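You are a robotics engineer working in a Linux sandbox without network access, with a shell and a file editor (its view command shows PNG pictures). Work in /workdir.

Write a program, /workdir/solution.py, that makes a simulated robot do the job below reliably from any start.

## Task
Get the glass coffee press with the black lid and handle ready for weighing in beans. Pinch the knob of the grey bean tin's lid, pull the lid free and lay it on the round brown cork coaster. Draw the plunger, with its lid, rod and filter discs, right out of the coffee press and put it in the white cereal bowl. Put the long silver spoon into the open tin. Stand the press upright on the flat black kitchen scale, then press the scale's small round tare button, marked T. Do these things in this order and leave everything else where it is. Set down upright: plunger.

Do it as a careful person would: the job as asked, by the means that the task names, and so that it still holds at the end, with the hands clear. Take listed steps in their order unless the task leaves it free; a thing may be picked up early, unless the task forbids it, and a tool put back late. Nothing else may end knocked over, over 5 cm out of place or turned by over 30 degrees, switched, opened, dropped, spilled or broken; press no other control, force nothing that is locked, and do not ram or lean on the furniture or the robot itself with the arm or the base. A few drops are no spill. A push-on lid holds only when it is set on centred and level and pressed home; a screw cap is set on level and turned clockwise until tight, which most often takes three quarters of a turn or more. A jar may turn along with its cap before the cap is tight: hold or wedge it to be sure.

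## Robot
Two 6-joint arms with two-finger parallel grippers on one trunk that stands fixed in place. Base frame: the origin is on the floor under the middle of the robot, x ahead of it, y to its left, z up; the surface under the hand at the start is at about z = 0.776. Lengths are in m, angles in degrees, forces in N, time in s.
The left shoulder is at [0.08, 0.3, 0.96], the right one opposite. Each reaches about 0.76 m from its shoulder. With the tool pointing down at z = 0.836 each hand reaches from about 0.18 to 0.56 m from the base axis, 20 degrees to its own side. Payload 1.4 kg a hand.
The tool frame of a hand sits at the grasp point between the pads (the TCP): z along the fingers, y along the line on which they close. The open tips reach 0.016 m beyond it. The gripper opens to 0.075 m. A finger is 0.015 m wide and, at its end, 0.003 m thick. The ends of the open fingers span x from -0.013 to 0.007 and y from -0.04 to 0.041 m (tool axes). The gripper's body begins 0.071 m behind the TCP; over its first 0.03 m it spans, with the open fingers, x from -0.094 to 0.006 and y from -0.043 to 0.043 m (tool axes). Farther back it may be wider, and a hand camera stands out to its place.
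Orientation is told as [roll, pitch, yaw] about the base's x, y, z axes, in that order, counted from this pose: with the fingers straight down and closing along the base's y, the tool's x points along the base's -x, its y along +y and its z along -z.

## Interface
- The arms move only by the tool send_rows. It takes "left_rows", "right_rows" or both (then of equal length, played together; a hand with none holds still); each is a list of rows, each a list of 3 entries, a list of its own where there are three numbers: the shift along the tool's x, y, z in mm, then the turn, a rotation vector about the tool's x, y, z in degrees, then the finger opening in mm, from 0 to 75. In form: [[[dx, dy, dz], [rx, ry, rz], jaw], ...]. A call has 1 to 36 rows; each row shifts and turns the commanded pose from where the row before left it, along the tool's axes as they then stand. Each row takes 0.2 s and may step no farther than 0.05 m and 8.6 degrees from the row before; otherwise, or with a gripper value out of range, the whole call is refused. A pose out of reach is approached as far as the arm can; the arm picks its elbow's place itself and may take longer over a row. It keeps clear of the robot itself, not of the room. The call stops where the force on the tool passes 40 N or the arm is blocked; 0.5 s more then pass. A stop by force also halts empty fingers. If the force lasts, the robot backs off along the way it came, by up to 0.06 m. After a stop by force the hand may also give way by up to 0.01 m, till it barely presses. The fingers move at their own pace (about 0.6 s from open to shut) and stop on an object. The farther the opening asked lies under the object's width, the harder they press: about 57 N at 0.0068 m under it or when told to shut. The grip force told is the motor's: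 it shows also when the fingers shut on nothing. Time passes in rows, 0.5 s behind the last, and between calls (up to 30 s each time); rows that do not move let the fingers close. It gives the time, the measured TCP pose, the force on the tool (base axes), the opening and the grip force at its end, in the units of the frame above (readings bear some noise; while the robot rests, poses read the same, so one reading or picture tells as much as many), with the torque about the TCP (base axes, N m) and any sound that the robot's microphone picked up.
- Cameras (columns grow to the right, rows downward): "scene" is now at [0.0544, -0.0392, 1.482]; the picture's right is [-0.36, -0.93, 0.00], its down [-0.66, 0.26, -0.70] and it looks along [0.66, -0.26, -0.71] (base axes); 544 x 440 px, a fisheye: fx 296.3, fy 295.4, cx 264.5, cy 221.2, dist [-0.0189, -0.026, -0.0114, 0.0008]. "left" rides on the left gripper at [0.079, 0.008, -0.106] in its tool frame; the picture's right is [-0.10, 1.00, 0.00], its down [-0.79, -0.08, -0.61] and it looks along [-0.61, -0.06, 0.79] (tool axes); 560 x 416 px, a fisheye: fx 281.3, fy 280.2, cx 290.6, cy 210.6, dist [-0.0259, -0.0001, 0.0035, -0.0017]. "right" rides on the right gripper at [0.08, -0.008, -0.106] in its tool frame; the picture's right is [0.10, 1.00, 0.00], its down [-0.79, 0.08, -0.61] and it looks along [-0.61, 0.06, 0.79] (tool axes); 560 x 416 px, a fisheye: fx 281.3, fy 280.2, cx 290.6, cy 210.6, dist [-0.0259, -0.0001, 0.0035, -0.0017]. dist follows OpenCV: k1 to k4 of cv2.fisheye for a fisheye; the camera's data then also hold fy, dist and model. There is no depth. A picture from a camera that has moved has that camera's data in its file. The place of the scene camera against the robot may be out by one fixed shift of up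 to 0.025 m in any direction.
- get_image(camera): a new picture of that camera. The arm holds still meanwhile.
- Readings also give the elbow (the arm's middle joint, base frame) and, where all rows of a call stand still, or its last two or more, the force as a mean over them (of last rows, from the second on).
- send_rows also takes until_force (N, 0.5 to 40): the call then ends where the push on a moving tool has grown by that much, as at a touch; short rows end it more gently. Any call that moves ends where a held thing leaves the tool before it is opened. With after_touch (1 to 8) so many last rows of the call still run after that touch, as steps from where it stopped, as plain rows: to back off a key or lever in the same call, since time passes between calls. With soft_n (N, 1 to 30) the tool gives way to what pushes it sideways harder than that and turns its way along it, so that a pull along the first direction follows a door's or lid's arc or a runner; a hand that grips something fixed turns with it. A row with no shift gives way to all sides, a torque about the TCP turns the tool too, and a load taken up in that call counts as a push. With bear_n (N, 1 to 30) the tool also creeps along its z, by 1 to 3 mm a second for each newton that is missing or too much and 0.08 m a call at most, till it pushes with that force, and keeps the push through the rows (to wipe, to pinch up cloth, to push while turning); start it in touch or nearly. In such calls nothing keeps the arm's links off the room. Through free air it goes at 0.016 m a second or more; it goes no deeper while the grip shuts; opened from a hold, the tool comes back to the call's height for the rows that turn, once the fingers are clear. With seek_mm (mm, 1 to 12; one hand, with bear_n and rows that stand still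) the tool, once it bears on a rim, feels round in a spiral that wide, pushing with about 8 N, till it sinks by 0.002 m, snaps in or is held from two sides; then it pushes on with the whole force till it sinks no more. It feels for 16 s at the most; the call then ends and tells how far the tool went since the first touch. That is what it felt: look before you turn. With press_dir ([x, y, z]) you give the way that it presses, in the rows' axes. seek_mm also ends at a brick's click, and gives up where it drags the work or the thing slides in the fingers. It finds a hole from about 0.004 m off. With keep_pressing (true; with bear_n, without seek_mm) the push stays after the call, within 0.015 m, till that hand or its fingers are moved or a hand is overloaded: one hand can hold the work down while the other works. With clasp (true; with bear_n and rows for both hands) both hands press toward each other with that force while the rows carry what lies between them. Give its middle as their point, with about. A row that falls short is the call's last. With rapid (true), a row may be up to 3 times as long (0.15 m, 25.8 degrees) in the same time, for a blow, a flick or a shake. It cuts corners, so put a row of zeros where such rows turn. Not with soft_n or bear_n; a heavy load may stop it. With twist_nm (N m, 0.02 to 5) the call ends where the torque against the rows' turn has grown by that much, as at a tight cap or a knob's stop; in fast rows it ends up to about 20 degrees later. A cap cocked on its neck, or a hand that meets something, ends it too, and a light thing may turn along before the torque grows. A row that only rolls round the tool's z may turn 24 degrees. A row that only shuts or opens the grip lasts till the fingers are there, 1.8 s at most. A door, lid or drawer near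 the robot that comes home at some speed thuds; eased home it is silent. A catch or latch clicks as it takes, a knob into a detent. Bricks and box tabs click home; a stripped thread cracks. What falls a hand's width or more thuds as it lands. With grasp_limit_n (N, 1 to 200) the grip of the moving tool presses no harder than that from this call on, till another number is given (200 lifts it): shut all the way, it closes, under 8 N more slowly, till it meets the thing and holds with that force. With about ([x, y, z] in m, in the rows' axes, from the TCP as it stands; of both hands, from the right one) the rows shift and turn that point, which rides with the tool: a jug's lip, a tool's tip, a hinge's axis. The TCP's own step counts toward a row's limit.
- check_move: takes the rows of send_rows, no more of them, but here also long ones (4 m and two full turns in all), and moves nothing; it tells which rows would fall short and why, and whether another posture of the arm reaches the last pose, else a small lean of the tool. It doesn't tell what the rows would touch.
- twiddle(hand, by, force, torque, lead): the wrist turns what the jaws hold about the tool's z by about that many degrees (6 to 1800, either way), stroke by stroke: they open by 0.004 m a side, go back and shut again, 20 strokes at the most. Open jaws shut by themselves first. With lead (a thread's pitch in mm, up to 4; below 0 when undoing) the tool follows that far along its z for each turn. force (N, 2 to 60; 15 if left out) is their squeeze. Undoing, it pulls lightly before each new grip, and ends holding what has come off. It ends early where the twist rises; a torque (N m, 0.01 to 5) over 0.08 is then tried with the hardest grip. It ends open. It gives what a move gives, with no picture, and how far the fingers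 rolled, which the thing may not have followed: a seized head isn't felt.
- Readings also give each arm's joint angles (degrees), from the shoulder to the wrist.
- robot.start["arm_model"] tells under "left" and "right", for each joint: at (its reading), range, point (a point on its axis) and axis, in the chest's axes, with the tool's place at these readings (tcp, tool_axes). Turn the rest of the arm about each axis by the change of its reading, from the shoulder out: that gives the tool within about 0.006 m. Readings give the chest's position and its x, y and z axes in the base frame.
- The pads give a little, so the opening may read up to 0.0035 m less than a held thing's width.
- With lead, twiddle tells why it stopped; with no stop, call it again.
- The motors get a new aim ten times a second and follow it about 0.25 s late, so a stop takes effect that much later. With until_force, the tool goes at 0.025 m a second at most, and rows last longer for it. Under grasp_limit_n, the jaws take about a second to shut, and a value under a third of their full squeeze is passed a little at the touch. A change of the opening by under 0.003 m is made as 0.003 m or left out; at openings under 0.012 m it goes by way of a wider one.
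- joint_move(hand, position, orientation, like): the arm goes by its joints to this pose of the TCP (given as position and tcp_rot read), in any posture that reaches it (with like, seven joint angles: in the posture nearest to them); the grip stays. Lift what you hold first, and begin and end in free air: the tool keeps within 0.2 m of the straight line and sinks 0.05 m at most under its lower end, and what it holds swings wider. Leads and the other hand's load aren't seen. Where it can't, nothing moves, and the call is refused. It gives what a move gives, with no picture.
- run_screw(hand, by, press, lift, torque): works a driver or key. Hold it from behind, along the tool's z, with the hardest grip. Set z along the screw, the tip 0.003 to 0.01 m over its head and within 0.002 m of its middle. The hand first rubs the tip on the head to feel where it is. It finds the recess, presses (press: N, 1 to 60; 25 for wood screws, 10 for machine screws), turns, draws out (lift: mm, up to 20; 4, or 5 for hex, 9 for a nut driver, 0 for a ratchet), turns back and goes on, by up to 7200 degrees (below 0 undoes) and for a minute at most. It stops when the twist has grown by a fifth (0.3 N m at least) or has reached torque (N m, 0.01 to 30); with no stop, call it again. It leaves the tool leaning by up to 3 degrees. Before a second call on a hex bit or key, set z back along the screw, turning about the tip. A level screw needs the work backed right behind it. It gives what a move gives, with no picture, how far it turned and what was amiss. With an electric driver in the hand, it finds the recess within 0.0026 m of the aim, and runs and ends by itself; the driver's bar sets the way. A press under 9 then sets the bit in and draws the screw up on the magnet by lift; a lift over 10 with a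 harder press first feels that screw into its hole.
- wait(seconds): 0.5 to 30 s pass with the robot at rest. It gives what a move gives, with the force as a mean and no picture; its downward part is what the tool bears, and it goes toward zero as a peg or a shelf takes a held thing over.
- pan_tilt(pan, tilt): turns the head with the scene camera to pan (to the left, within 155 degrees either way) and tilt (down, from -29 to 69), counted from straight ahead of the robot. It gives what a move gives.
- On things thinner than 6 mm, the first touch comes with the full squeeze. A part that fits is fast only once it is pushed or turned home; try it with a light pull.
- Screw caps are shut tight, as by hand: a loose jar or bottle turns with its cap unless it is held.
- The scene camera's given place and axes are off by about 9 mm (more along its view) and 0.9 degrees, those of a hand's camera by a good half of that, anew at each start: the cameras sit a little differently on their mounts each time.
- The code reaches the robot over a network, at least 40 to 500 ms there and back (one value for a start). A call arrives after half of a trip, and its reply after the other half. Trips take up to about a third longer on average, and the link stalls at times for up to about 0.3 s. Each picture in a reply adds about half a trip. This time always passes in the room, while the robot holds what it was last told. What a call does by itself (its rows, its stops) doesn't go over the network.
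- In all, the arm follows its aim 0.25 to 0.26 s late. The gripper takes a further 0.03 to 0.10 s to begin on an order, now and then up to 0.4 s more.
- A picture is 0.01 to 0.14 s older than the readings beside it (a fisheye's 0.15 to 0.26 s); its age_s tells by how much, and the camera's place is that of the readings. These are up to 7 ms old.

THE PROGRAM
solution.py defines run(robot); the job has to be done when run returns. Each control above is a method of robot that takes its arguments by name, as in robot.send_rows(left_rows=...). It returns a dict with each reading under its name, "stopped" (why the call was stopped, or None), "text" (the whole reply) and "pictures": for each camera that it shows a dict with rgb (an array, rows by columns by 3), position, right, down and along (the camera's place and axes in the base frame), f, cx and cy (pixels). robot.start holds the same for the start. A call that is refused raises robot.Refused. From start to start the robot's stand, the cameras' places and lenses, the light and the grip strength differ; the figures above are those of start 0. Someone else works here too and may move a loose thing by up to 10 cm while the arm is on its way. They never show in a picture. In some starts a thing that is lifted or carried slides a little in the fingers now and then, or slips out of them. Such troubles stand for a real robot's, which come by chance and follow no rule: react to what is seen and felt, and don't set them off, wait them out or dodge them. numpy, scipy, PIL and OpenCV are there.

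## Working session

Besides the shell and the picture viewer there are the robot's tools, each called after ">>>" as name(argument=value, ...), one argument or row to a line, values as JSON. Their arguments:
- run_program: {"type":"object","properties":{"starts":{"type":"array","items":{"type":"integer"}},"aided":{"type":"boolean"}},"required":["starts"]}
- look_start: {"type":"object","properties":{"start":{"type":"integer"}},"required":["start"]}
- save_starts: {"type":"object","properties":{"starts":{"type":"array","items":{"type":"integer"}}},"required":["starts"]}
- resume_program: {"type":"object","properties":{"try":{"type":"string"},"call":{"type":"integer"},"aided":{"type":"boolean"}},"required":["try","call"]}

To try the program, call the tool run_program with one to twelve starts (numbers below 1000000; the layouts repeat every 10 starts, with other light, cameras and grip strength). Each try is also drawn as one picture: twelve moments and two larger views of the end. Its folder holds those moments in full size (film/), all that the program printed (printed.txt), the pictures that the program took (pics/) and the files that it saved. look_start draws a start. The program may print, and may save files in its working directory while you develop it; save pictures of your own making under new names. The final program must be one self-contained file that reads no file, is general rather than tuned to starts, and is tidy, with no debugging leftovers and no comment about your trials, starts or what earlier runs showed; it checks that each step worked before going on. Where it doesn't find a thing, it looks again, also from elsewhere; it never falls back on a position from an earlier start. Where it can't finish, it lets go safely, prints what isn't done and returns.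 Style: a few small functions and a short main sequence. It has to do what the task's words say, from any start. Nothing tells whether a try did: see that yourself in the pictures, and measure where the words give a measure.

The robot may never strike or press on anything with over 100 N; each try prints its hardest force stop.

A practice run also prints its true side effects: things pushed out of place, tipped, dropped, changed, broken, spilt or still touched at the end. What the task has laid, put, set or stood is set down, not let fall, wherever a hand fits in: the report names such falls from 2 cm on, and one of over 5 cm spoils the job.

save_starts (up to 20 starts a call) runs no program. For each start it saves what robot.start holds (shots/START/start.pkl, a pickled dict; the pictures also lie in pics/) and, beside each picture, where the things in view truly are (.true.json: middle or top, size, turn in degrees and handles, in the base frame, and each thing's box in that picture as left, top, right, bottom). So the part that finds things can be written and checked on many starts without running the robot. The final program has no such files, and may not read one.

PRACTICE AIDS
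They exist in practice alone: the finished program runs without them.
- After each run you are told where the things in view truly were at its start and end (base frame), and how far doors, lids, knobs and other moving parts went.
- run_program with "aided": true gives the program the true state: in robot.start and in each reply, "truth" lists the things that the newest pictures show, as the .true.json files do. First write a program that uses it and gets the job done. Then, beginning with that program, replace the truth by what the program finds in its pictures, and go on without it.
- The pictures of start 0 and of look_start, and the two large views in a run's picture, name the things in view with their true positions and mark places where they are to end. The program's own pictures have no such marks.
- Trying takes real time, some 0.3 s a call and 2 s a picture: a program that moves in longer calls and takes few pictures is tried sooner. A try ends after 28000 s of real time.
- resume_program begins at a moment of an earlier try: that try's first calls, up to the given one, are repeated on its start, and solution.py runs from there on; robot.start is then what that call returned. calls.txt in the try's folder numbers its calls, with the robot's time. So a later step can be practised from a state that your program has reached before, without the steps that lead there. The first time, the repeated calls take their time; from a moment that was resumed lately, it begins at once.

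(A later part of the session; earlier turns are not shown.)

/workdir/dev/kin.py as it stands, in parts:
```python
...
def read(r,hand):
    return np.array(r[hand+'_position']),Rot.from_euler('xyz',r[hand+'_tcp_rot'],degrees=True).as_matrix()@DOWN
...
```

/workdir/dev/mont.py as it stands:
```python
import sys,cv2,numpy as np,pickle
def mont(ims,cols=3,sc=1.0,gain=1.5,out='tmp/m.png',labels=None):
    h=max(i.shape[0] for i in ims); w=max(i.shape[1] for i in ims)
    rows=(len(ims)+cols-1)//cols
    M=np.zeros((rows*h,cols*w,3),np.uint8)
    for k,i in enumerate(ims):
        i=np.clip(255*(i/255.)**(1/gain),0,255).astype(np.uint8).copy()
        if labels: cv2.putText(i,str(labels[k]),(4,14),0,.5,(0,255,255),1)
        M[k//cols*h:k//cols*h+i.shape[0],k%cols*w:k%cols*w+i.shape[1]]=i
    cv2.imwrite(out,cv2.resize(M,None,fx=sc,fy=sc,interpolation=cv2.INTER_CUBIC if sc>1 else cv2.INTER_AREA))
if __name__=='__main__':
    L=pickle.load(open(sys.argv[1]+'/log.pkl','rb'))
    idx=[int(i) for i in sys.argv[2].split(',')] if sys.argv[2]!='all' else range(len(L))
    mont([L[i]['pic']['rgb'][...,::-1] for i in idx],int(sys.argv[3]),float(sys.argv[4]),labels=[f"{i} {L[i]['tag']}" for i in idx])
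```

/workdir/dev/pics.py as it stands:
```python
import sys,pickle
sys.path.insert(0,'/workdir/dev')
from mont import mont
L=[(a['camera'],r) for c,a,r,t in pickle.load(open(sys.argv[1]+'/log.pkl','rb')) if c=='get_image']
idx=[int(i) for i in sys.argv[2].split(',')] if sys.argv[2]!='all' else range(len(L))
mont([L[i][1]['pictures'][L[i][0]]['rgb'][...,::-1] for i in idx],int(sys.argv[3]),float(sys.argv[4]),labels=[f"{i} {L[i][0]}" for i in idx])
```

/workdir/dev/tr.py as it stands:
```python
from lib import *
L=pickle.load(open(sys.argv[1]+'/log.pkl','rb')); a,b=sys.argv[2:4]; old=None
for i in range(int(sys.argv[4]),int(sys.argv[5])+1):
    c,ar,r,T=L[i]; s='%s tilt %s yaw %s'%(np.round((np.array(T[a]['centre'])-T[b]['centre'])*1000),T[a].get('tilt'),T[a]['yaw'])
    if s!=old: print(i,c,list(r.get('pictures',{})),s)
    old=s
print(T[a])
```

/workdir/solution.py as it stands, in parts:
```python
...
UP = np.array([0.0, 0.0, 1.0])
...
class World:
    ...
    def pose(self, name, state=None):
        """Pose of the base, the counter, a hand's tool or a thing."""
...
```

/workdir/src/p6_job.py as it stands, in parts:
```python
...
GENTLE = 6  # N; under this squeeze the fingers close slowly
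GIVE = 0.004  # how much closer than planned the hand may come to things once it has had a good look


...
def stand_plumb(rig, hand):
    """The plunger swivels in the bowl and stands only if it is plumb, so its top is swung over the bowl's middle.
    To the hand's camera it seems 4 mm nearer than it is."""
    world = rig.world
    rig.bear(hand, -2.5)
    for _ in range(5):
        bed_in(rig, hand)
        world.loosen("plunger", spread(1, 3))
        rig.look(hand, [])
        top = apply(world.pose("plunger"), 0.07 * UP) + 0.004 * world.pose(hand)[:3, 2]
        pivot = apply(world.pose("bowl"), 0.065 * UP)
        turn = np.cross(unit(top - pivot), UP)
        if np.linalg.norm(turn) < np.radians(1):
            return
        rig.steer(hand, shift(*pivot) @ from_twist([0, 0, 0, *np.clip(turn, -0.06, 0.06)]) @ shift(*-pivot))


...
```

```bash
cd /workdir && sed -n 114,147p runs/041_start235/out.txt | cut -c1-200; OMP_NUM_THREADS=1 python3 dev/tr.py runs/041_start235 spoon "bean tin" 95 150; OMP_NUM_THREADS=1 python3 dev/pics.py runs/041_start235 30,31,32,33,35,36 3 0.9
```

```text
GRIP spoon left z [-0.   -0.09 -1.  ] turn 0.0 cpu 44
    . reach 111 l 219.1 err [-1  2 -1] 0.6 lag [-0.1 -0.3  0.3 -0.1  0.  -0.6] Fz -0.8 w 0.0322 q [-6 35 74 73 91 90]
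  look 30 left left:0.83/116 lid:0.87/107(3,3,-1) 
  spoon True 0.68 (3,0,-2 y5 t0/14)
    . reach 113 l 221.2 err [ 0 -2 -3] 0.3 lag [ 0.  -0.2 -0.3  0.2  0.2  0.1] Fz 1.5 w 0.0322 q [-6 36 93 53 90 94]
  look 31 left left:0.83/116 lid:0.86/101(3,3,-1) coaster:0.88/22(4,4,-1) 
  spoon True 0.65 (5,0,-2 y4 t0/14)
    . move 115 l 224.0 err [0 2 0] 0.4 lag [ 0.  -0.9 -0.   0.2 -0.2  0.5] Fz 1.4 w 0.0322 q [-6 41 96 45 91 93]
    . bear 116 l 225.0 -2.5 lag [ 0.1 -1.3 -0.4  0.1 -0.7  0.3] Fz 4.4 w 0.0322 q [-6 41 96 45 91 93]
    . steer [ 0.  0. -1.] [0.4622, 0.3018, 0.7816] [-0.1, -0.4, 4.2]
    . set_jaw 118 l 228.8 0 lag [ 0.  -1.4 -0.6 -0.7 -0.6 -0. ] Fz 2.5 w 0.0085 q [-6 41 95 44 91 92]
    . set_jaw 119 l 230.2 0 lag [ 0.  -1.4 -0.6 -0.7 -0.6 -0. ] Fz 3.9 w 0.0085 q [-6 41 95 44 91 92]
    . bear 120 l 231.2 0.3 lag [ 0.  -0.6 -0.2 -0.3  0.  -0.1] Fz 2.4 w 0.0085 q [-6 41 95 44 91 92]
    . move 121 l 233.4 err [-1  1 -2] 0.7 lag [-0.1  1.2  0.1  0.1 -0.1 -0.4] Fz -2.8 w 0.0081 q [-6 38 93 51 91 92]
    . set_jaw 122 l 234.9 0 lag [-0.   1.1  0.1  0.1 -0.1 -0.3] Fz -2.3 w 0.0081 q [-6 38 93 51 91 92]
  look 32 left lid:0.88/89(3,4,-1) coaster:0.94/23(4,4,-1) 
      route room 92/92 obst 14 up 0.11 0.04 cpu 0.3
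    . reach 124 l 243.2 err [ 0  1 -3] 0.5 lag [-0.1 -0.3 -0.2  0.9  0.1  0.3] Fz 2.1 w 0.0019 q [ 30   6 115  -3  92  -3]
  look 33 left plunger:0.70/127(7,-1,-2) press:0.68/151(5,0,-1 y0) scale:0.79/55(7,2,-1 y0) bowl:0.26/29w0.31(6,-2,-1) 
  look 34 scene lid:0.69/135(3,4,-1) plunger:0.78/95(7,-1,-2) press:0.81/177(5,0,-1 y0) scale:0.81/102(7,2,-1 y0) tin:0.62/78(4,1,-1) bowl:0.82/53(6,-3,-1) 
    . move 127 l 245.2 err [-2  1 -4] 0.7 lag [-0.2  0.8  0.8  0.1  0.3 -0.5] Fz -3.5 w 0.0019 q [ 30   5 115  -2  91  -2]
    . move 128 l 249.5 err [-1 -1  0] 0.4 lag [ 0.1 -0.5 -0.5  1.2  0.1 -0.1] Fz 1.9 w 0.0019 q [ 30  13 130 -25  91  -1]
    . settle 128 l 249.5 err [-1 -1  0] 0.4 lag [ 0.1 -0.5 -0.5  1.2  0.1 -0.1] Fz 1.9 w 0.0019 q [ 30  13 130 -25  91  -1]
    . move 129 l 251.1 err [ 2 -1  4] 0.5 lag [ 0.1 -0.8 -0.7  1.  -0.3  0.4] Fz 2.4 w 0.0019 q [ 30  15 132 -30  91  -1]
    . bear 130 l 252.1 0.0 lag [ 0.1 -0.9 -0.3 -0.3 -0.5  0.4] Fz 3.1 w 0.0019 q [ 30  15 132 -31  90  -2]
    . set_jaw 132 l 254.7 12.5 lag [ 0.  -0.1 -0.1  0.2 -0.1  0. ] Fz 0.0 w 0.0126 q [ 30  15 132 -30  90  -1]
    . set_jaw 133 l 256.1 16 lag [-0.  -0.1 -0.1  0.2 -0.1 -0. ] Fz 0.5 w 0.0155 q [ 30  15 132 -30  90  -2]
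    . set_jaw 134 l 257.7 32 lag [ 0.1 -0.1 -0.1  0.2 -0.   0. ] Fz 0.6 w 0.0318 q [ 30  15 132 -30  90  -1]
    . move 135 l 260.4 err [0 1 1] 0.2 lag [ 0.1  0.3 -0.4 -0.4  0.1  0.2] Fz -1.2 w 0.0318 q [ 30   3 139 -26  91  -1]
  released lid(3,4,-1) plunger(7,-1,-2) press(5,0,-1 y0) scale(7,2,-1 y0) tin(-5,4,-1) coaster(4,4,-1) bowl(6,-3,-1) spoon(-8,23,-2 y49 t59/106)
  look 35 left left:0.70/116 plunger:0.61/79(7,-1,-2) press:0.57/186(5,0,-1 y0) tin:0.61/54(-5,4,-1) bowl:0.45/58(6,-2,-1) 
  look 36 scene lid:0.69/135(3,3,-1) plunger:0.75/95(7,-1,-2) press:0.82/177(5,0,-1 y0) scale:0.80/103(6,2,-1 y0) tin:0.65/72(3,1,-1) bowl:0.82/53(6,-2,-1) 
DONE spoon
  look 37 scene lid:0.70/135(3,4,-1) plunger:0.75/95(7,-1,-2) press:0.81/177(5,0,-1 y0) scale:0.80/103(6,2,-1 y0) tin:0.68/84(3,1,-1) bowl:0.82/53(6,-2,-1) 
95 send_rows [] [ 20. 196. -36.] tilt 14 yaw -83.0
118 send_rows [] [ 23. 196. -36.] tilt 14 yaw -84.0
120 send_rows [] [ 22. 196. -35.] tilt 16 yaw -83.0
121 send_rows [] [ 20. 198. -12.] tilt 34 yaw -87.0
122 send_rows [] [ 20. 198. -12.] tilt 35 yaw -87.0
124 send_rows [] [ 48. -20. 155.] tilt 101 yaw 90.0
126 get_image ['scene'] [ 48. -20. 155.] tilt 100 yaw 90.0
127 send_rows [] [ 43. -22. 155.] tilt 99 yaw 94.0
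128 send_rows [] [ 23. -15.  63.] tilt 99 yaw 103.0
129 send_rows [] [ 24. -15.  53.] tilt 99 yaw 100.0
130 send_rows [] [ 24. -15.  53.] tilt 99 yaw 99.0
132 send_rows [] [ 23. -30.  49.] tilt 106 yaw 101.0
{'name': 'spoon', 'centre': [0.478, 0.058, 0.859], 'size': [0.189, 0.039, 0.018], 'yaw': 101.0, 'tilt': 106, 'foot_top_z': [0.764, 0.954], 'handles': [[0.48, 0.049, 0.884]]}
```

View /workdir/tmp/m.png

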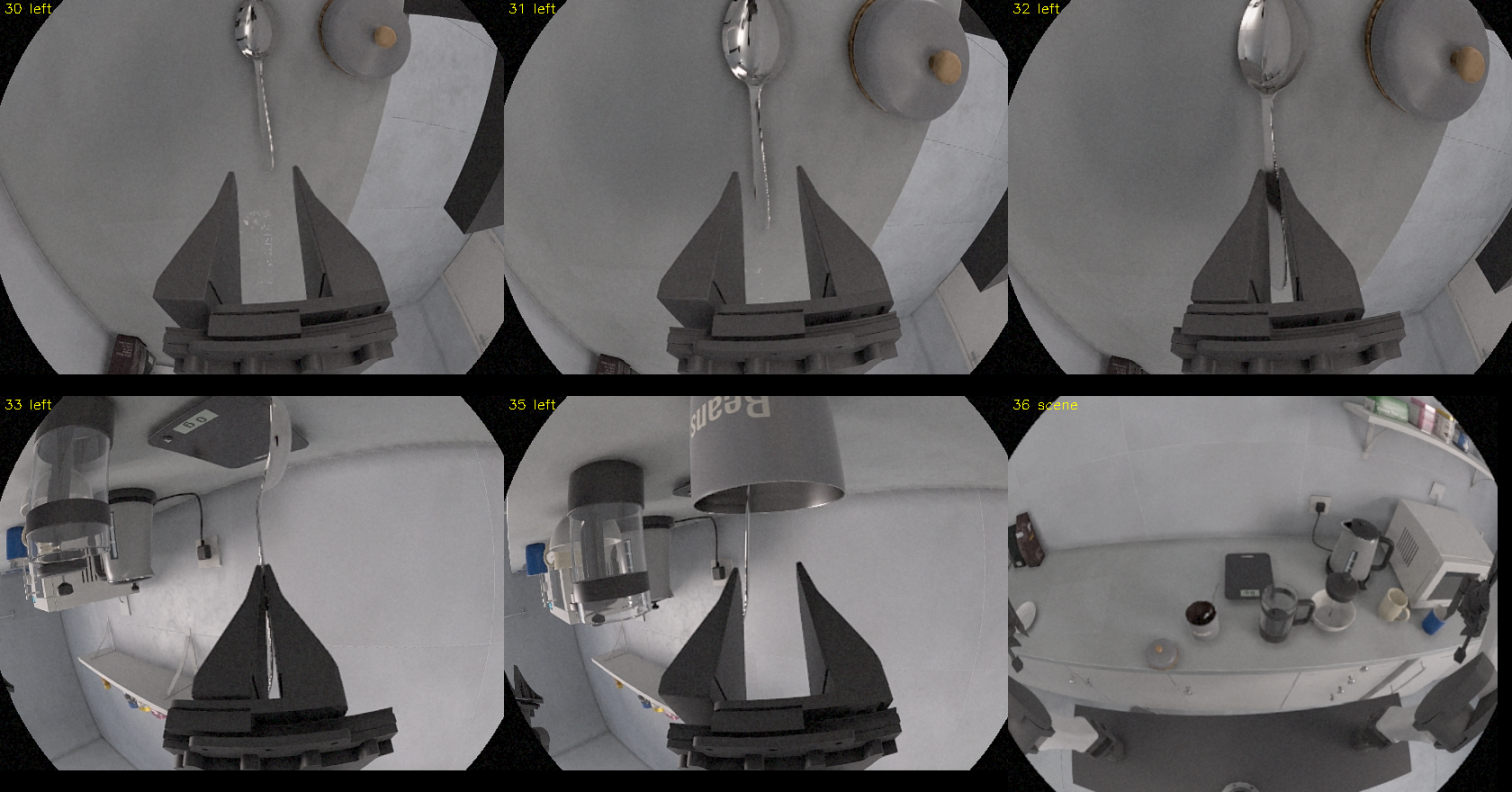

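```bash
cd /workdir && python3 - <<'E'
p='src/p6_job.py'
s=open(p).read()
a='''    """The plunger swivels in the bowl and stands only if it is plumb, so its top is swung over the bowl's middle.
    To the hand's camera it seems 4 mm nearer than it is."""
'''
b='''    """The plunger swivels in the bowl and stands only if it is plumb, so its top is swung over the bowl's middle."""
'''
assert a in s
s=s.replace(a,b)
a='0.07 * UP) + 0.004 * world.pose(hand)[:3, 2]'
assert a in s
s=s.replace(a,'0.07 * UP) + DEPTH_OFFSET * world.pose(hand)[:3, 2]')
a='once it has had a good look\n'
assert a in s
s=s.replace(a,a+"DEPTH_OFFSET = 0.004  # along the fingers, from the held plunger's fitted outline to its axis\n")
open(p,'w').write(s)
E
cat src/p*.py > solution.py && python3 -c "import solution" && wc -l solution.py && awk 'length>120' solution.py && grep -nE 'truth|open\(|pickle|print\(|debug|start [0-9]' solution.py; md5sum solution.py
```

```text
1372 solution.py
1370:            print(f"Not done ({reason}):", "; ".join(words for words, _, _ in STEPS[done:]))
84addc46cc6196fd05b3f5d9b5d532fb  solution.py
```

>>> run_program(
  starts=[300,301,302,303,304,305,306,307,308,309],
)

```text
start 300: the program ran to its end; ended at 295 s after 170 calls; force stops 0; side effects: none; picture: runs/042_start300/film.png
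truly, at the start (base frame, m): bean tin middle [0.44, 0.135, 0.819], turned -94.0 degrees; plunger middle [0.424, -0.085, 0.897], turned -94.0 degrees; cereal bowl middle [0.441, -0.267, 0.808], turned -94.0 degrees; spoon middle [0.529, 0.259, 0.783], turned -94.0 degrees; coffee press middle [0.422, -0.112, 0.86], turned -94.0 degrees; kitchen scale pan top [0.667, -0.032, 0.792], turned -94.0 degrees; kitchen scale tare button middle [0.559, -0.079, 0.793], slid to -0.0 (shut 0.0, open 0.002); coaster middle [0.363, 0.26, 0.777], turned -94.0 degrees; lid middle [0.44, 0.135, 0.872], turned -94.0 degrees; mug middle [0.424, -0.516, 0.821], turned -154.0 degrees; top cutlery unit drawer middle [0.5, -0.415, 0.655], slid to 0.0 (shut 0.0, open 0.437); kettle middle [0.635, -0.443, 0.888], turned -114.0 degrees; kettle base middle [0.648, -0.415, 0.785], turned -114.0 degrees; kettle lid middle [0.647, -0.418, 0.989], turned to -0.0 degrees (shut 0.0, open 82.0); kitchen scale middle [0.649, -0.031, 0.783], turned -94.0 degrees; second cutlery unit drawer middle [0.5, -0.415, 0.525], slid to 0.0 (shut 0.0, open 0.437)
truly, at the end (base frame, m): bean tin middle [0.44, 0.134, 0.819], turned -94.0 degrees; plunger middle [0.442, -0.266, 0.89], turned -111.0 degrees; cereal bowl middle [0.441, -0.267, 0.808], turned -94.0 degrees; spoon middle [0.464, 0.117, 0.85], turned 153.0 degrees; coffee press middle [0.671, -0.056, 0.878], turned -85.0 degrees; mug middle [0.424, -0.516, 0.821], turned -154.0 degrees; mug middle [0.351, -0.699, 0.821], turned -94.0 degrees; microwave door middle [0.437, -0.796, 0.915], turned to 0.0 degrees (shut 0.0, open 100.0); lid middle [0.365, 0.261, 0.802], turned -74.0 degrees; coaster middle [0.364, 0.26, 0.777], turned -94.0 degrees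; kettle switch middle [0.537, -0.426, 0.812], turned to 0.0 degrees (shut 0.0, open 14.0); kettle lid middle [0.647, -0.418, 0.989], turned to -0.0 degrees (shut 0.0, open 82.0)
truly, parts that move: kitchen scale tare button slides from 0 (shut) to 2 (open) mm: -0 at the start, -0 to 2 on the way, -0 at the end; top cutlery unit drawer slides from 0 (shut) to 437 (open) mm: 0 at the start, 0 to 0 on the way, 0 at the end; kettle lid turns from 0 (shut) to 82 (open) degrees: -0 at the start, -0 to -0 on the way, -0 at the end; second cutlery unit drawer slides from 0 (shut) to 437 (open) mm: 0 at the start, 0 to 0 on the way, 0 at the end; microwave door turns from 0 (shut) to 100 (open) degrees: 0 at the start, 0 to 0 on the way, 0 at the end; kettle switch turns from 0 (shut) to 14 (open) degrees: 0 at the start, 0 to 0 on the way, 0 at the end

start 301: the program ran to its end; ended at 298 s after 171 calls; force stops 0; side effects: none; picture: runs/042_start301/film.png
truly, at the start (base frame, m): bean tin middle [0.505, 0.067, 0.811], turned -95.0 degrees; plunger middle [0.487, -0.153, 0.89], turned -95.0 degrees; cereal bowl middle [0.501, -0.335, 0.8], turned -95.0 degrees; spoon middle [0.596, 0.189, 0.775], turned -95.0 degrees; coffee press middle [0.485, -0.179, 0.853], turned -95.0 degrees; kitchen scale pan top [0.73, -0.103, 0.784], turned -95.0 degrees; coaster middle [0.431, 0.193, 0.769], turned -95.0 degrees; lid middle [0.505, 0.067, 0.864], turned -95.0 degrees; kettle switch middle [0.595, -0.495, 0.804], turned to 0.0 degrees (shut 0.0, open 14.0); mug middle [0.48, -0.584, 0.814], turned -155.0 degrees; top cutlery unit drawer middle [0.558, -0.483, 0.647], slid to 0.0 (shut 0.0, open 0.437); kettle middle [0.692, -0.514,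 0.88], turned -115.0 degrees; kettle lid middle [0.705, -0.489, 0.981], turned to -0.0 degrees (shut 0.0, open 82.0); kettle base middle [0.706, -0.486, 0.778], turned -115.0 degrees; kitchen scale middle [0.712, -0.102, 0.775], turned -95.0 degrees; clear plastic bag middle [0.65, 0.586, 0.767], its own corners [[0.515, 0.741, 0.769], [0.527, 0.416, 0.768], [0.785, 0.426, 0.769], [0.772, 0.75, 0.768]], 100% lying open
truly, at the end (base frame, m): bean tin middle [0.505, 0.069, 0.811], turned -94.0 degrees; plunger middle [0.501, -0.334, 0.883], turned -119.0 degrees; cereal bowl middle [0.501, -0.335, 0.8], turned -95.0 degrees; spoon middle [0.532, 0.053, 0.845], turned 150.0 degrees; coffee press middle [0.737, -0.131, 0.871], turned -86.0 degrees; kitchen scale pan top [0.73, -0.103, 0.784], turned -95.0 degrees; kitchen scale tare button middle [0.622, -0.149, 0.786], slid to -0.0 (shut 0.0, open 0.002); mug middle [0.48, -0.584, 0.814], turned -155.0 degrees; mug middle [0.405, -0.766, 0.814], turned -95.0 degrees; kettle switch middle [0.595, -0.495, 0.804], turned to 0.0 degrees (shut 0.0, open 14.0)
truly, parts that move: kettle switch turns from 0 (shut) to 14 (open) degrees: 0 at the start, 0 to 0 on the way, 0 at the end; top cutlery unit drawer slides from 0 (shut) to 437 (open) mm: 0 at the start, 0 to 0 on the way, 0 at the end; kettle lid turns from 0 (shut) to 82 (open) degrees: -0 at the start, -0 to -0 on the way, -0 at the end; second cutlery unit drawer slides from 0 (shut) to 437 (open) mm: 0 at the start, 0 to 0 on the way, 0 at the end; kitchen scale tare button slides from 0 (shut) to 2 (open) mm: -0 at the start, -0 to 2 on the way, -0 at the end

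start 302: the program ran to its end; ended at 409 s after 192 calls; force stops 0; side effects: none; picture: runs/042_start302/film.png
truly, at the start (base frame, m): bean tin middle [0.474, 0.108, 0.823], turned -94.0 degrees; plunger middle [0.457, -0.111, 0.901], turned -94.0 degrees; cereal bowl middle [0.474, -0.293, 0.812], turned -94.0 degrees; spoon middle [0.564, 0.232, 0.787], turned -94.0 degrees; coffee press middle [0.455, -0.138, 0.864], turned -94.0 degrees; kitchen scale pan top [0.7, -0.059, 0.796], turned -94.0 degrees; kitchen scale tare button middle [0.592, -0.106, 0.797], slid to -0.0 (shut 0.0, open 0.002); coaster middle [0.399, 0.234, 0.781], turned -94.0 degrees; lid middle [0.474, 0.108, 0.876], turned -94.0 degrees; kettle switch middle [0.568, -0.453, 0.816], turned to 0.0 degrees (shut 0.0, open 14.0); mug middle [0.455, -0.542, 0.825], turned -154.0 degrees; top cutlery unit drawer middle [0.532, -0.441, 0.659], slid to 0.0 (shut 0.0, open 0.437); kettle middle [0.666, -0.471, 0.892], turned -114.0 degrees; kettle base middle [0.679, -0.442, 0.789], turned -114.0 degrees; kettle lid middle [0.678, -0.445, 0.993], turned to -0.0 degrees (shut 0.0, open 82.0); kitchen scale middle [0.682, -0.058, 0.787], turned -94.0 degrees
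truly, at the end (base frame, m): bean tin middle [0.475, 0.112, 0.823], turned -94.0 degrees; plunger middle [0.473, -0.292, 0.895], turned -120.0 degrees; cereal bowl middle [0.474, -0.293, 0.812], turned -94.0 degrees; spoon middle [0.503, 0.109, 0.855], turned -178.0 degrees; coffee press middle [0.705, -0.085, 0.882], turned -85.0 degrees; kitchen scale tare button middle [0.592, -0.106, 0.797], slid to -0.0 (shut 0.0, open 0.002); mug middle [0.455, -0.542, 0.825], turned -154.0 degrees; mug middle [0.381, -0.725, 0.825], turned -94.0 degrees; microwave door middle [0.467, -0.823, 0.919], turned to 0.0 degrees (shut 0.0, open 100.0); kettle switch middle [0.568, -0.453, 0.816], turned to 0.0 degrees (shut 0.0, open 14.0); lid middle [0.402, 0.235, 0.806], turned -74.0 degrees; coaster middle [0.399, 0.234, 0.781], turned -94.0 degrees
truly, parts that move: kitchen scale tare button slides from 0 (shut) to 2 (open) mm: -0 at the start, -0 to 2 on the way, -0 at the end; kettle switch turns from 0 (shut) to 14 (open) degrees: 0 at the start, 0 to 0 on the way, 0 at the end; top cutlery unit drawer slides from 0 (shut) to 437 (open) mm: 0 at the start, 0 to 0 on the way, 0 at the end; kettle lid turns from 0 (shut) to 82 (open) degrees: -0 at the start, -0 to -0 on the way, -0 at the end; microwave door turns from 0 (shut) to 100 (open) degrees: 0 at the start, 0 to 0 on the way, 0 at the end; second cutlery unit drawer slides from 0 (shut) to 437 (open) mm: 0 at the start, 0 to 0 on the way, 0 at the end

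start 303: the program ran to its end; ended at 318 s after 173 calls; force stops 0; side effects: none; picture: runs/042_start303/film.png
truly, at the start (base frame, m): bean tin middle [0.472, 0.111, 0.808], turned -96.0 degrees; plunger middle [0.451, -0.108, 0.887], turned -96.0 degrees; cereal bowl middle [0.463, -0.29, 0.797], turned -96.0 degrees; spoon middle [0.564, 0.233, 0.772], turned -96.0 degrees; coffee press middle [0.448, -0.135, 0.85], turned -96.0 degrees; kitchen scale pan top [0.694, -0.062, 0.781], turned -96.0 degrees; kitchen scale tare button middle [0.585, -0.106, 0.782], slid to -0.0 (shut 0.0, open 0.002); coaster middle [0.399, 0.239, 0.766], turned -96.0 degrees; lid middle [0.472, 0.111, 0.861], turned -96.0 degrees; mug middle [0.438, -0.539, 0.811], turned -156.0 degrees; top cutlery unit drawer middle [0.517, -0.44, 0.644], slid to 0.0 (shut 0.0, open 0.437); kettle middle [0.651, -0.472, 0.877], turned -116.0 degrees; kettle lid middle [0.664, -0.447, 0.978], turned to -0.0 degrees (shut 0.0, open 82.0); kettle base middle [0.665, -0.444, 0.775], turned -116.0 degrees; kitchen scale middle [0.676, -0.06, 0.772], turned -96.0 degrees; second cutlery unit drawer middle [0.517, -0.44, 0.515], slid to 0.0 (shut 0.0, open 0.437)
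truly, at the end (base frame, m): bean tin middle [0.471, 0.109, 0.808], turned -96.0 degrees; plunger middle [0.463, -0.29, 0.88], turned -120.0 degrees; cereal bowl middle [0.463, -0.29, 0.797], turned -96.0 degrees; spoon middle [0.498, 0.096, 0.841], turned 154.0 degrees; coffee press middle [0.702, -0.088, 0.868], turned -86.0 degrees; kitchen scale tare button middle [0.585, -0.106, 0.782], slid to -0.0 (shut 0.0, open 0.002); mug middle [0.438, -0.539, 0.811], turned -156.0 degrees; mug middle [0.36, -0.72, 0.811], turned -96.0 degrees; microwave door middle [0.444, -0.82, 0.904], turned to 0.0 degrees (shut 0.0, open 100.0); kettle switch middle [0.554, -0.452, 0.801], turned to 0.0 degrees (shut 0.0, open 14.0); lid middle [0.402, 0.239, 0.791], turned -86.0 degrees; kettle lid middle [0.664, -0.447, 0.978], turned to -0.0 degrees (shut 0.0, open 82.0); coaster middle [0.4, 0.238, 0.766], turned -95.0 degrees
truly, parts that move: kitchen scale tare button slides from 0 (shut) to 2 (open) mm: -0 at the start, -0 to 2 on the way, -0 at the end; top cutlery unit drawer slides from 0 (shut) to 437 (open) mm: 0 at the start, 0 to 0 on the way, 0 at the end; kettle lid turns from 0 (shut) to 82 (open) degrees: -0 at the start, -0 to -0 on the way, -0 at the end; second cutlery unit drawer slides from 0 (shut) to 437 (open) mm: 0 at the start, 0 to 0 on the way, 0 at the end; microwave door turns from 0 (shut) to 100 (open) degrees: 0 at the start, 0 to 0 on the way, 0 at the end; kettle switch turns from 0 (shut) to 14 (open) degrees: 0 at the start, 0 to 0 on the way, 0 at the end

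start 304: the program ran to its end; ended at 436 s after 191 calls; force stops 0; side effects: none; picture: runs/042_start304/film.png
truly, at the start (base frame, m): bean tin middle [0.594, -0.144, 0.827], turned -90.0 degrees; plunger middle [0.595, -0.364, 0.905], turned -90.0 degrees; cereal bowl middle [0.626, -0.544, 0.816], turned -90.0 degrees; spoon middle [0.674, -0.014, 0.791], turned -90.0 degrees; coffee press middle [0.595, -0.391, 0.869], turned -90.0 degrees; kitchen scale pan top [0.833, -0.294, 0.8], turned -90.0 degrees; lid middle [0.594, -0.144, 0.88], turned -90.0 degrees; coaster middle [0.509, -0.025, 0.785], turned -90.0 degrees; clear plastic bag middle [0.692, 0.385, 0.783], its own corners [[0.544, 0.528, 0.784], [0.585, 0.206, 0.783], [0.841, 0.238, 0.785], [0.8, 0.56, 0.784]], 100% lying open; kitchen scale middle [0.815, -0.294, 0.791], turned -90.0 degrees; saucer middle [0.623, 0.651, 0.793], turned -10.0 degrees
truly, at the end (base frame, m): bean tin middle [0.594, -0.144, 0.827], turned -89.0 degrees; plunger middle [0.627, -0.546, 0.899], turned -100.0 degrees; cereal bowl middle [0.625, -0.544, 0.816], turned -90.0 degrees; spoon middle [0.608, -0.117, 0.859], turned -96.0 degrees; coffee press middle [0.81, -0.324, 0.887], turned -99.0 degrees; kitchen scale pan top [0.833, -0.294, 0.8], turned -90.0 degrees; kitchen scale tare button middle [0.729, -0.349, 0.801], slid to -0.0 (shut 0.0, open 0.002)
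truly, parts that move: kitchen scale tare button slides from 0 (shut) to 2 (open) mm: -0 at the start, -0 to 2 on the way, -0 at the end; kettle switch turns from 0 (shut) to 14 (open) degrees: 0 at the start, 0 to 0 on the way, 0 at the end; kettle lid turns from 0 (shut) to 82 (open) degrees: -0 at the start, -0 to -0 on the way, -0 at the end; top cutlery unit drawer slides from 0 (shut) to 437 (open) mm: 0 at the start, 0 to 0 on the way, 0 at the end; second cutlery unit drawer slides from 0 (shut) to 437 (open) mm: 0 at the start, 0 to 0 on the way, 0 at the end

start 305: the program ran to its end; ended at 340 s after 171 calls; force stops 0; side effects: none; picture: runs/042_start305/film.png
truly, at the start (base frame, m): bean tin middle [0.446, 0.091, 0.821], turned -91.0 degrees; plunger middle [0.441, -0.129, 0.9], turned -91.0 degrees; cereal bowl middle [0.467, -0.309, 0.81], turned -91.0 degrees; spoon middle [0.529, 0.219, 0.785], turned -91.0 degrees; coffee press middle [0.441, -0.155, 0.863], turned -91.0 degrees; kitchen scale pan top [0.681, -0.064, 0.794], turned -91.0 degrees; coaster middle [0.364, 0.213, 0.779], turned -91.0 degrees; lid middle [0.446, 0.091, 0.874], turned -91.0 degrees; mug middle [0.462, -0.559, 0.824], turned -151.0 degrees; top cutlery unit drawer middle [0.533, -0.454, 0.657], slid to 0.0 (shut 0.0, open 0.437); kettle middle [0.669, -0.477, 0.89], turned -111.0 degrees; kettle base middle [0.68, -0.447, 0.788], turned -111.0 degrees; kettle lid middle [0.68, -0.451, 0.991], turned to -0.0 degrees (shut 0.0, open 82.0); clear plastic bag middle [0.558, 0.618, 0.777], its own corners [[0.414, 0.765, 0.778], [0.446, 0.442, 0.778], [0.703, 0.467, 0.779], [0.671, 0.79, 0.778]], 100% lying open; kitchen scale middle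 [0.663, -0.064, 0.785], turned -91.0 degrees; second cutlery unit drawer middle [0.533, -0.454, 0.528], slid to 0.0 (shut 0.0, open 0.437)
truly, at the end (base frame, m): bean tin middle [0.446, 0.091, 0.821], turned -91.0 degrees; plunger middle [0.467, -0.308, 0.893], turned -122.0 degrees; cereal bowl middle [0.467, -0.309, 0.81], turned -91.0 degrees; spoon middle [0.471, 0.075, 0.853], turned 151.0 degrees; coffee press middle [0.69, -0.091, 0.881], turned -82.0 degrees; mug middle [0.462, -0.559, 0.824], turned -151.0 degrees; mug middle [0.397, -0.746, 0.824], turned -91.0 degrees; lid middle [0.366, 0.214, 0.804], turned -81.0 degrees; coaster middle [0.364, 0.213, 0.779], turned -91.0 degrees; kettle switch middle [0.57, -0.464, 0.814], turned to 0.0 degrees (shut 0.0, open 14.0); clear plastic bag middle [0.558, 0.618, 0.777], its own corners [[0.414, 0.765, 0.778], [0.446, 0.442, 0.778], [0.703, 0.467, 0.779], [0.671, 0.79, 0.778]], 100% lying open; microwave door middle [0.488, -0.839, 0.917], turned to 0.0 degrees (shut 0.0, open 100.0)
truly, parts that move: top cutlery unit drawer slides from 0 (shut) to 437 (open) mm: 0 at the start, 0 to 0 on the way, 0 at the end; kettle lid turns from 0 (shut) to 82 (open) degrees: -0 at the start, -0 to -0 on the way, -0 at the end; second cutlery unit drawer slides from 0 (shut) to 437 (open) mm: 0 at the start, 0 to 0 on the way, 0 at the end; microwave door turns from 0 (shut) to 100 (open) degrees: 0 at the start, 0 to 0 on the way, 0 at the end; kettle switch turns from 0 (shut) to 14 (open) degrees: 0 at the start, 0 to 0 on the way, 0 at the end; kitchen scale tare button slides from 0 (shut) to 2 (open) mm: -0 at the start, -0 to 2 on the way, -0 at the end

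start 306: the program ran to its end; ended at 512 s after 223 calls; force stops 0; side effects: none; picture: runs/042_start306/film.png
truly, at the start (base frame, m): bean tin middle [0.578, -0.165, 0.827], turned -91.0 degrees; plunger middle [0.573, -0.385, 0.906], turned -91.0 degrees; cereal bowl middle [0.599, -0.565, 0.816], turned -91.0 degrees; spoon middle [0.661, -0.037, 0.791], turned -91.0 degrees; coffee press middle [0.573, -0.412, 0.869], turned -91.0 degrees; kitchen scale pan top [0.813, -0.32, 0.8], turned -91.0 degrees; lid middle [0.578, -0.165, 0.88], turned -91.0 degrees; coaster middle [0.496, -0.043, 0.785], turned -91.0 degrees; clear plastic bag middle [0.689, 0.362, 0.783], its own corners [[0.545, 0.509, 0.784], [0.578, 0.185, 0.784], [0.834, 0.211, 0.785], [0.802, 0.534, 0.784]], 100% lying open; kitchen scale middle [0.795, -0.32, 0.791], turned -91.0 degrees; saucer middle [0.626, 0.63, 0.793], turned -11.0 degrees
truly, at the end (base frame, m): bean tin middle [0.578, -0.165, 0.827], turned -91.0 degrees; plunger middle [0.599, -0.567, 0.899], turned -99.0 degrees; cereal bowl middle [0.599, -0.565, 0.816], turned -91.0 degrees; spoon middle [0.719, -0.094, 0.791], turned -120.0 degrees; coffee press middle [0.573, -0.412, 0.869], turned -91.0 degrees; kitchen scale pan top [0.813, -0.32, 0.8], turned -91.0 degrees
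truly, parts that move: kitchen scale tare button slides from 0 (shut) to 2 (open) mm: -0 at the start, -0 to -0 on the way, -0 at the end; kettle switch turns from 0 (shut) to 14 (open) degrees: 0 at the start, 0 to 0 on the way, 0 at the end; kettle lid turns from 0 (shut) to 82 (open) degrees: -0 at the start, -0 to -0 on the way, -0 at the end; top cutlery unit drawer slides from 0 (shut) to 437 (open) mm: 0 at the start, 0 to 0 on the way, 0 at the end
Not done (no arm reaches both the spoon and the tin): putting the spoon in the tin; standing the press on the scale; taring the scale

start 307: the program ran to its end; ended at 425 s after 176 calls; force stops 0; side effects: none; picture: runs/042_start307/film.png
truly, at the start (base frame, m): bean tin middle [0.539, -0.299, 0.827], turned -133.0 degrees; plunger middle [0.389, -0.459, 0.905], turned -133.0 degrees; cereal bowl middle [0.288, -0.611, 0.816], turned -133.0 degrees; spoon middle [0.686, -0.258, 0.79], turned -133.0 degrees; coffee press middle [0.371, -0.479, 0.868], turned -133.0 degrees; kitchen scale pan top [0.611, -0.571, 0.8], turned -133.0 degrees; kitchen scale tare button middle [0.497, -0.54, 0.801], slid to -0.0 (shut 0.0, open 0.002); mug middle [0.118, -0.794, 0.829], turned 167.0 degrees; kettle switch middle [0.262, -0.795, 0.82], turned to 0.0 degrees (shut 0.0, open 14.0); top cutlery unit drawer middle [0.241, -0.763, 0.662], slid to 0.0 (shut 0.0, open 0.437); kettle middle [0.327, -0.87, 0.895], turned -153.0 degrees; kettle base middle [0.355, -0.856, 0.793], turned -153.0 degrees; kettle lid middle [0.353, -0.858, 0.996], turned to -0.0 degrees (shut 0.0, open 82.0); mug middle [-0.054, -0.891, 0.829], turned -133.0 degrees; second cutlery unit drawer middle [0.241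, -0.763, 0.533], slid to 0.0 (shut 0.0, open 0.437); kitchen scale middle [0.598, -0.558, 0.791], turned -133.0 degrees
truly, at the end (base frame, m): bean tin middle [0.539, -0.299, 0.827], turned -133.0 degrees; plunger middle [0.289, -0.612, 0.898], turned -161.0 degrees; cereal bowl middle [0.288, -0.611, 0.816], turned -133.0 degrees; spoon middle [0.686, -0.258, 0.79], turned -133.0 degrees; coffee press middle [0.371, -0.479, 0.868], turned -133.0 degrees; kitchen scale pan top [0.611, -0.571, 0.8], turned -133.0 degrees; kettle lid middle [0.353, -0.858, 0.996], turned to -0.0 degrees (shut 0.0, open 82.0); kettle switch middle [0.262, -0.795, 0.82], turned to 0.0 degrees (shut 0.0, open 14.0); mug middle [0.118, -0.794, 0.829], turned 167.0 degrees; kettle middle [0.327, -0.87, 0.895], turned -153.0 degrees
truly, parts that move: kitchen scale tare button slides from 0 (shut) to 2 (open) mm: -0 at the start, -0 to -0 on the way, -0 at the end; kettle switch turns from 0 (shut) to 14 (open) degrees: 0 at the start, 0 to 0 on the way, 0 at the end; top cutlery unit drawer slides from 0 (shut) to 437 (open) mm: 0 at the start, 0 to 0 on the way, 0 at the end; kettle lid turns from 0 (shut) to 82 (open) degrees: -0 at the start, -0 to -0 on the way, -0 at the end; second cutlery unit drawer slides from 0 (shut) to 437 (open) mm: 0 at the start, 0 to 0 on the way, 0 at the end
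Not done (no arm reaches both the spoon and the tin): putting the spoon in the tin; standing the press on the scale; taring the scale

start 308: the program ran to its end; ended at 308 s after 170 calls; force stops 0; side effects: none; picture: runs/042_start308/film.png
truly, at the start (base frame, m): bean tin middle [0.48, 0.066, 0.809], turned -95.0 degrees; plunger middle [0.462, -0.154, 0.887], turned -95.0 degrees; cereal bowl middle [0.478, -0.335, 0.798], turned -95.0 degrees; spoon middle [0.57, 0.189, 0.773], turned -95.0 degrees; coffee press middle [0.46, -0.18, 0.85], turned -95.0 degrees; kitchen scale pan top [0.705, -0.103, 0.782], turned -95.0 degrees; coaster middle [0.405, 0.192, 0.767], turned -95.0 degrees; lid middle [0.48, 0.066, 0.862], turned -95.0 degrees; kettle switch middle [0.572, -0.496, 0.802], turned to 0.0 degrees (shut 0.0, open 14.0); mug middle [0.458, -0.585, 0.811], turned -155.0 degrees; top cutlery unit drawer middle [0.535, -0.484, 0.644], slid to 0.0 (shut 0.0, open 0.437); kettle middle [0.669, -0.514, 0.878], turned -115.0 degrees; kettle lid middle [0.681, -0.489, 0.978], turned to -0.0 degrees (shut 0.0, open 82.0); kettle base middle [0.682, -0.486, 0.775], turned -115.0 degrees; kitchen scale middle [0.687, -0.102, 0.773], turned -95.0 degrees; clear plastic bag middle [0.622, 0.585, 0.764], its own corners [[0.487, 0.74, 0.766], [0.5, 0.415, 0.765], [0.758, 0.426, 0.766], [0.744, 0.751, 0.766]], 100% lying open
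truly, at the end (base frame, m): bean tin middle [0.48, 0.065, 0.809], turned -95.0 degrees; plunger middle [0.478, -0.337, 0.88], turned -128.0 degrees; cereal bowl middle [0.478, -0.335, 0.798], turned -95.0 degrees; spoon middle [0.505, 0.052, 0.84], turned 153.0 degrees; coffee press middle [0.713, -0.129, 0.868], turned -85.0 degrees; kitchen scale tare button middle [0.597, -0.15, 0.783], slid to -0.0 (shut 0.0, open 0.002); mug middle [0.458, -0.585, 0.811], turned -155.0 degrees; mug middle [0.383, -0.767, 0.811], turned -95.0 degrees; kettle switch middle [0.572, -0.496, 0.802], turned to 0.0 degrees (shut 0.0, open 14.0)
truly, parts that move: kettle switch turns from 0 (shut) to 14 (open) degrees: 0 at the start, 0 to 0 on the way, 0 at the end; top cutlery unit drawer slides from 0 (shut) to 437 (open) mm: 0 at the start, 0 to 0 on the way, 0 at the end; kettle lid turns from 0 (shut) to 82 (open) degrees: -0 at the start, -0 to -0 on the way, -0 at the end; second cutlery unit drawer slides from 0 (shut) to 437 (open) mm: 0 at the start, 0 to 0 on the way, 0 at the end; kitchen scale tare button slides from 0 (shut) to 2 (open) mm: -0 at the start, -0 to 2 on the way, -0 at the end

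start 309: the program ran to its end; ended at 354 s after 181 calls; force stops 0; side effects: none; picture: runs/042_start309/film.png
truly, at the start (base frame, m): bean tin middle [0.456, 0.112, 0.822], turned -97.0 degrees; plunger middle [0.43, -0.107, 0.9], turned -97.0 degrees; cereal bowl middle [0.438, -0.289, 0.811], turned -97.0 degrees; spoon middle [0.551, 0.231, 0.786], turned -97.0 degrees; coffee press middle [0.427, -0.133, 0.863], turned -97.0 degrees; kitchen scale pan top [0.674, -0.066, 0.795], turned -97.0 degrees; kitchen scale tare button middle [0.565, -0.108, 0.796], slid to -0.0 (shut 0.0, open 0.002); coaster middle [0.386, 0.241, 0.78], turned -97.0 degrees; lid middle [0.456, 0.112, 0.875], turned -97.0 degrees; kettle switch middle [0.526, -0.453, 0.815], turned to 0.0 degrees (shut 0.0, open 14.0); mug middle [0.408, -0.537, 0.824], turned -157.0 degrees; top cutlery unit drawer middle [0.489, -0.44, 0.658], slid to 0.0 (shut 0.0, open 0.437); kettle middle [0.622, -0.475, 0.891], turned -117.0 degrees; kettle base middle [0.637, -0.447, 0.788], turned -117.0 degrees; kettle lid middle [0.636, -0.45, 0.992], turned to -0.0 degrees (shut 0.0, open 82.0); kitchen scale middle [0.657, -0.063, 0.786], turned -97.0 degrees
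truly, at the end (base frame, m): bean tin middle [0.455, 0.111, 0.822], turned -97.0 degrees; plunger middle [0.437, -0.289, 0.893], turned -119.0 degrees; cereal bowl middle [0.438, -0.289, 0.811], turned -97.0 degrees; spoon middle [0.481, 0.097, 0.854], turned 153.0 degrees; coffee press middle [0.681, -0.09, 0.881], turned -87.0 degrees; kitchen scale tare button middle [0.565, -0.108, 0.796], slid to -0.0 (shut 0.0, open 0.002); mug middle [0.408, -0.537, 0.824], turned -157.0 degrees; mug middle [0.326, -0.716, 0.824], turned -97.0 degrees; microwave door middle [0.408, -0.818, 0.918], turned to 0.0 degrees (shut 0.0, open 100.0); kettle switch middle [0.526, -0.453, 0.815], turned to 0.0 degrees (shut 0.0, open 14.0); kettle lid middle [0.636, -0.45, 0.992], turned to -0.0 degrees (shut 0.0, open 82.0); lid middle [0.39, 0.244, 0.805], turned -76.0 degrees; coaster middle [0.388, 0.243, 0.78], turned -97.0 degrees; kettle middle [0.622, -0.475, 0.891], turned -117.0 degrees
truly, parts that move: kitchen scale tare button slides from 0 (shut) to 2 (open) mm: -0 at the start, -0 to 2 on the way, -0 at the end; kettle switch turns from 0 (shut) to 14 (open) degrees: 0 at the start, 0 to 0 on the way, 0 at the end; top cutlery unit drawer slides from 0 (shut) to 437 (open) mm: 0 at the start, 0 to 0 on the way, 0 at the end; kettle lid turns from 0 (shut) to 82 (open) degrees: -0 at the start, -0 to -0 on the way, -0 at the end; microwave door turns from 0 (shut) to 100 (open) degrees: 0 at the start, 0 to 0 on the way, 0 at the end
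```

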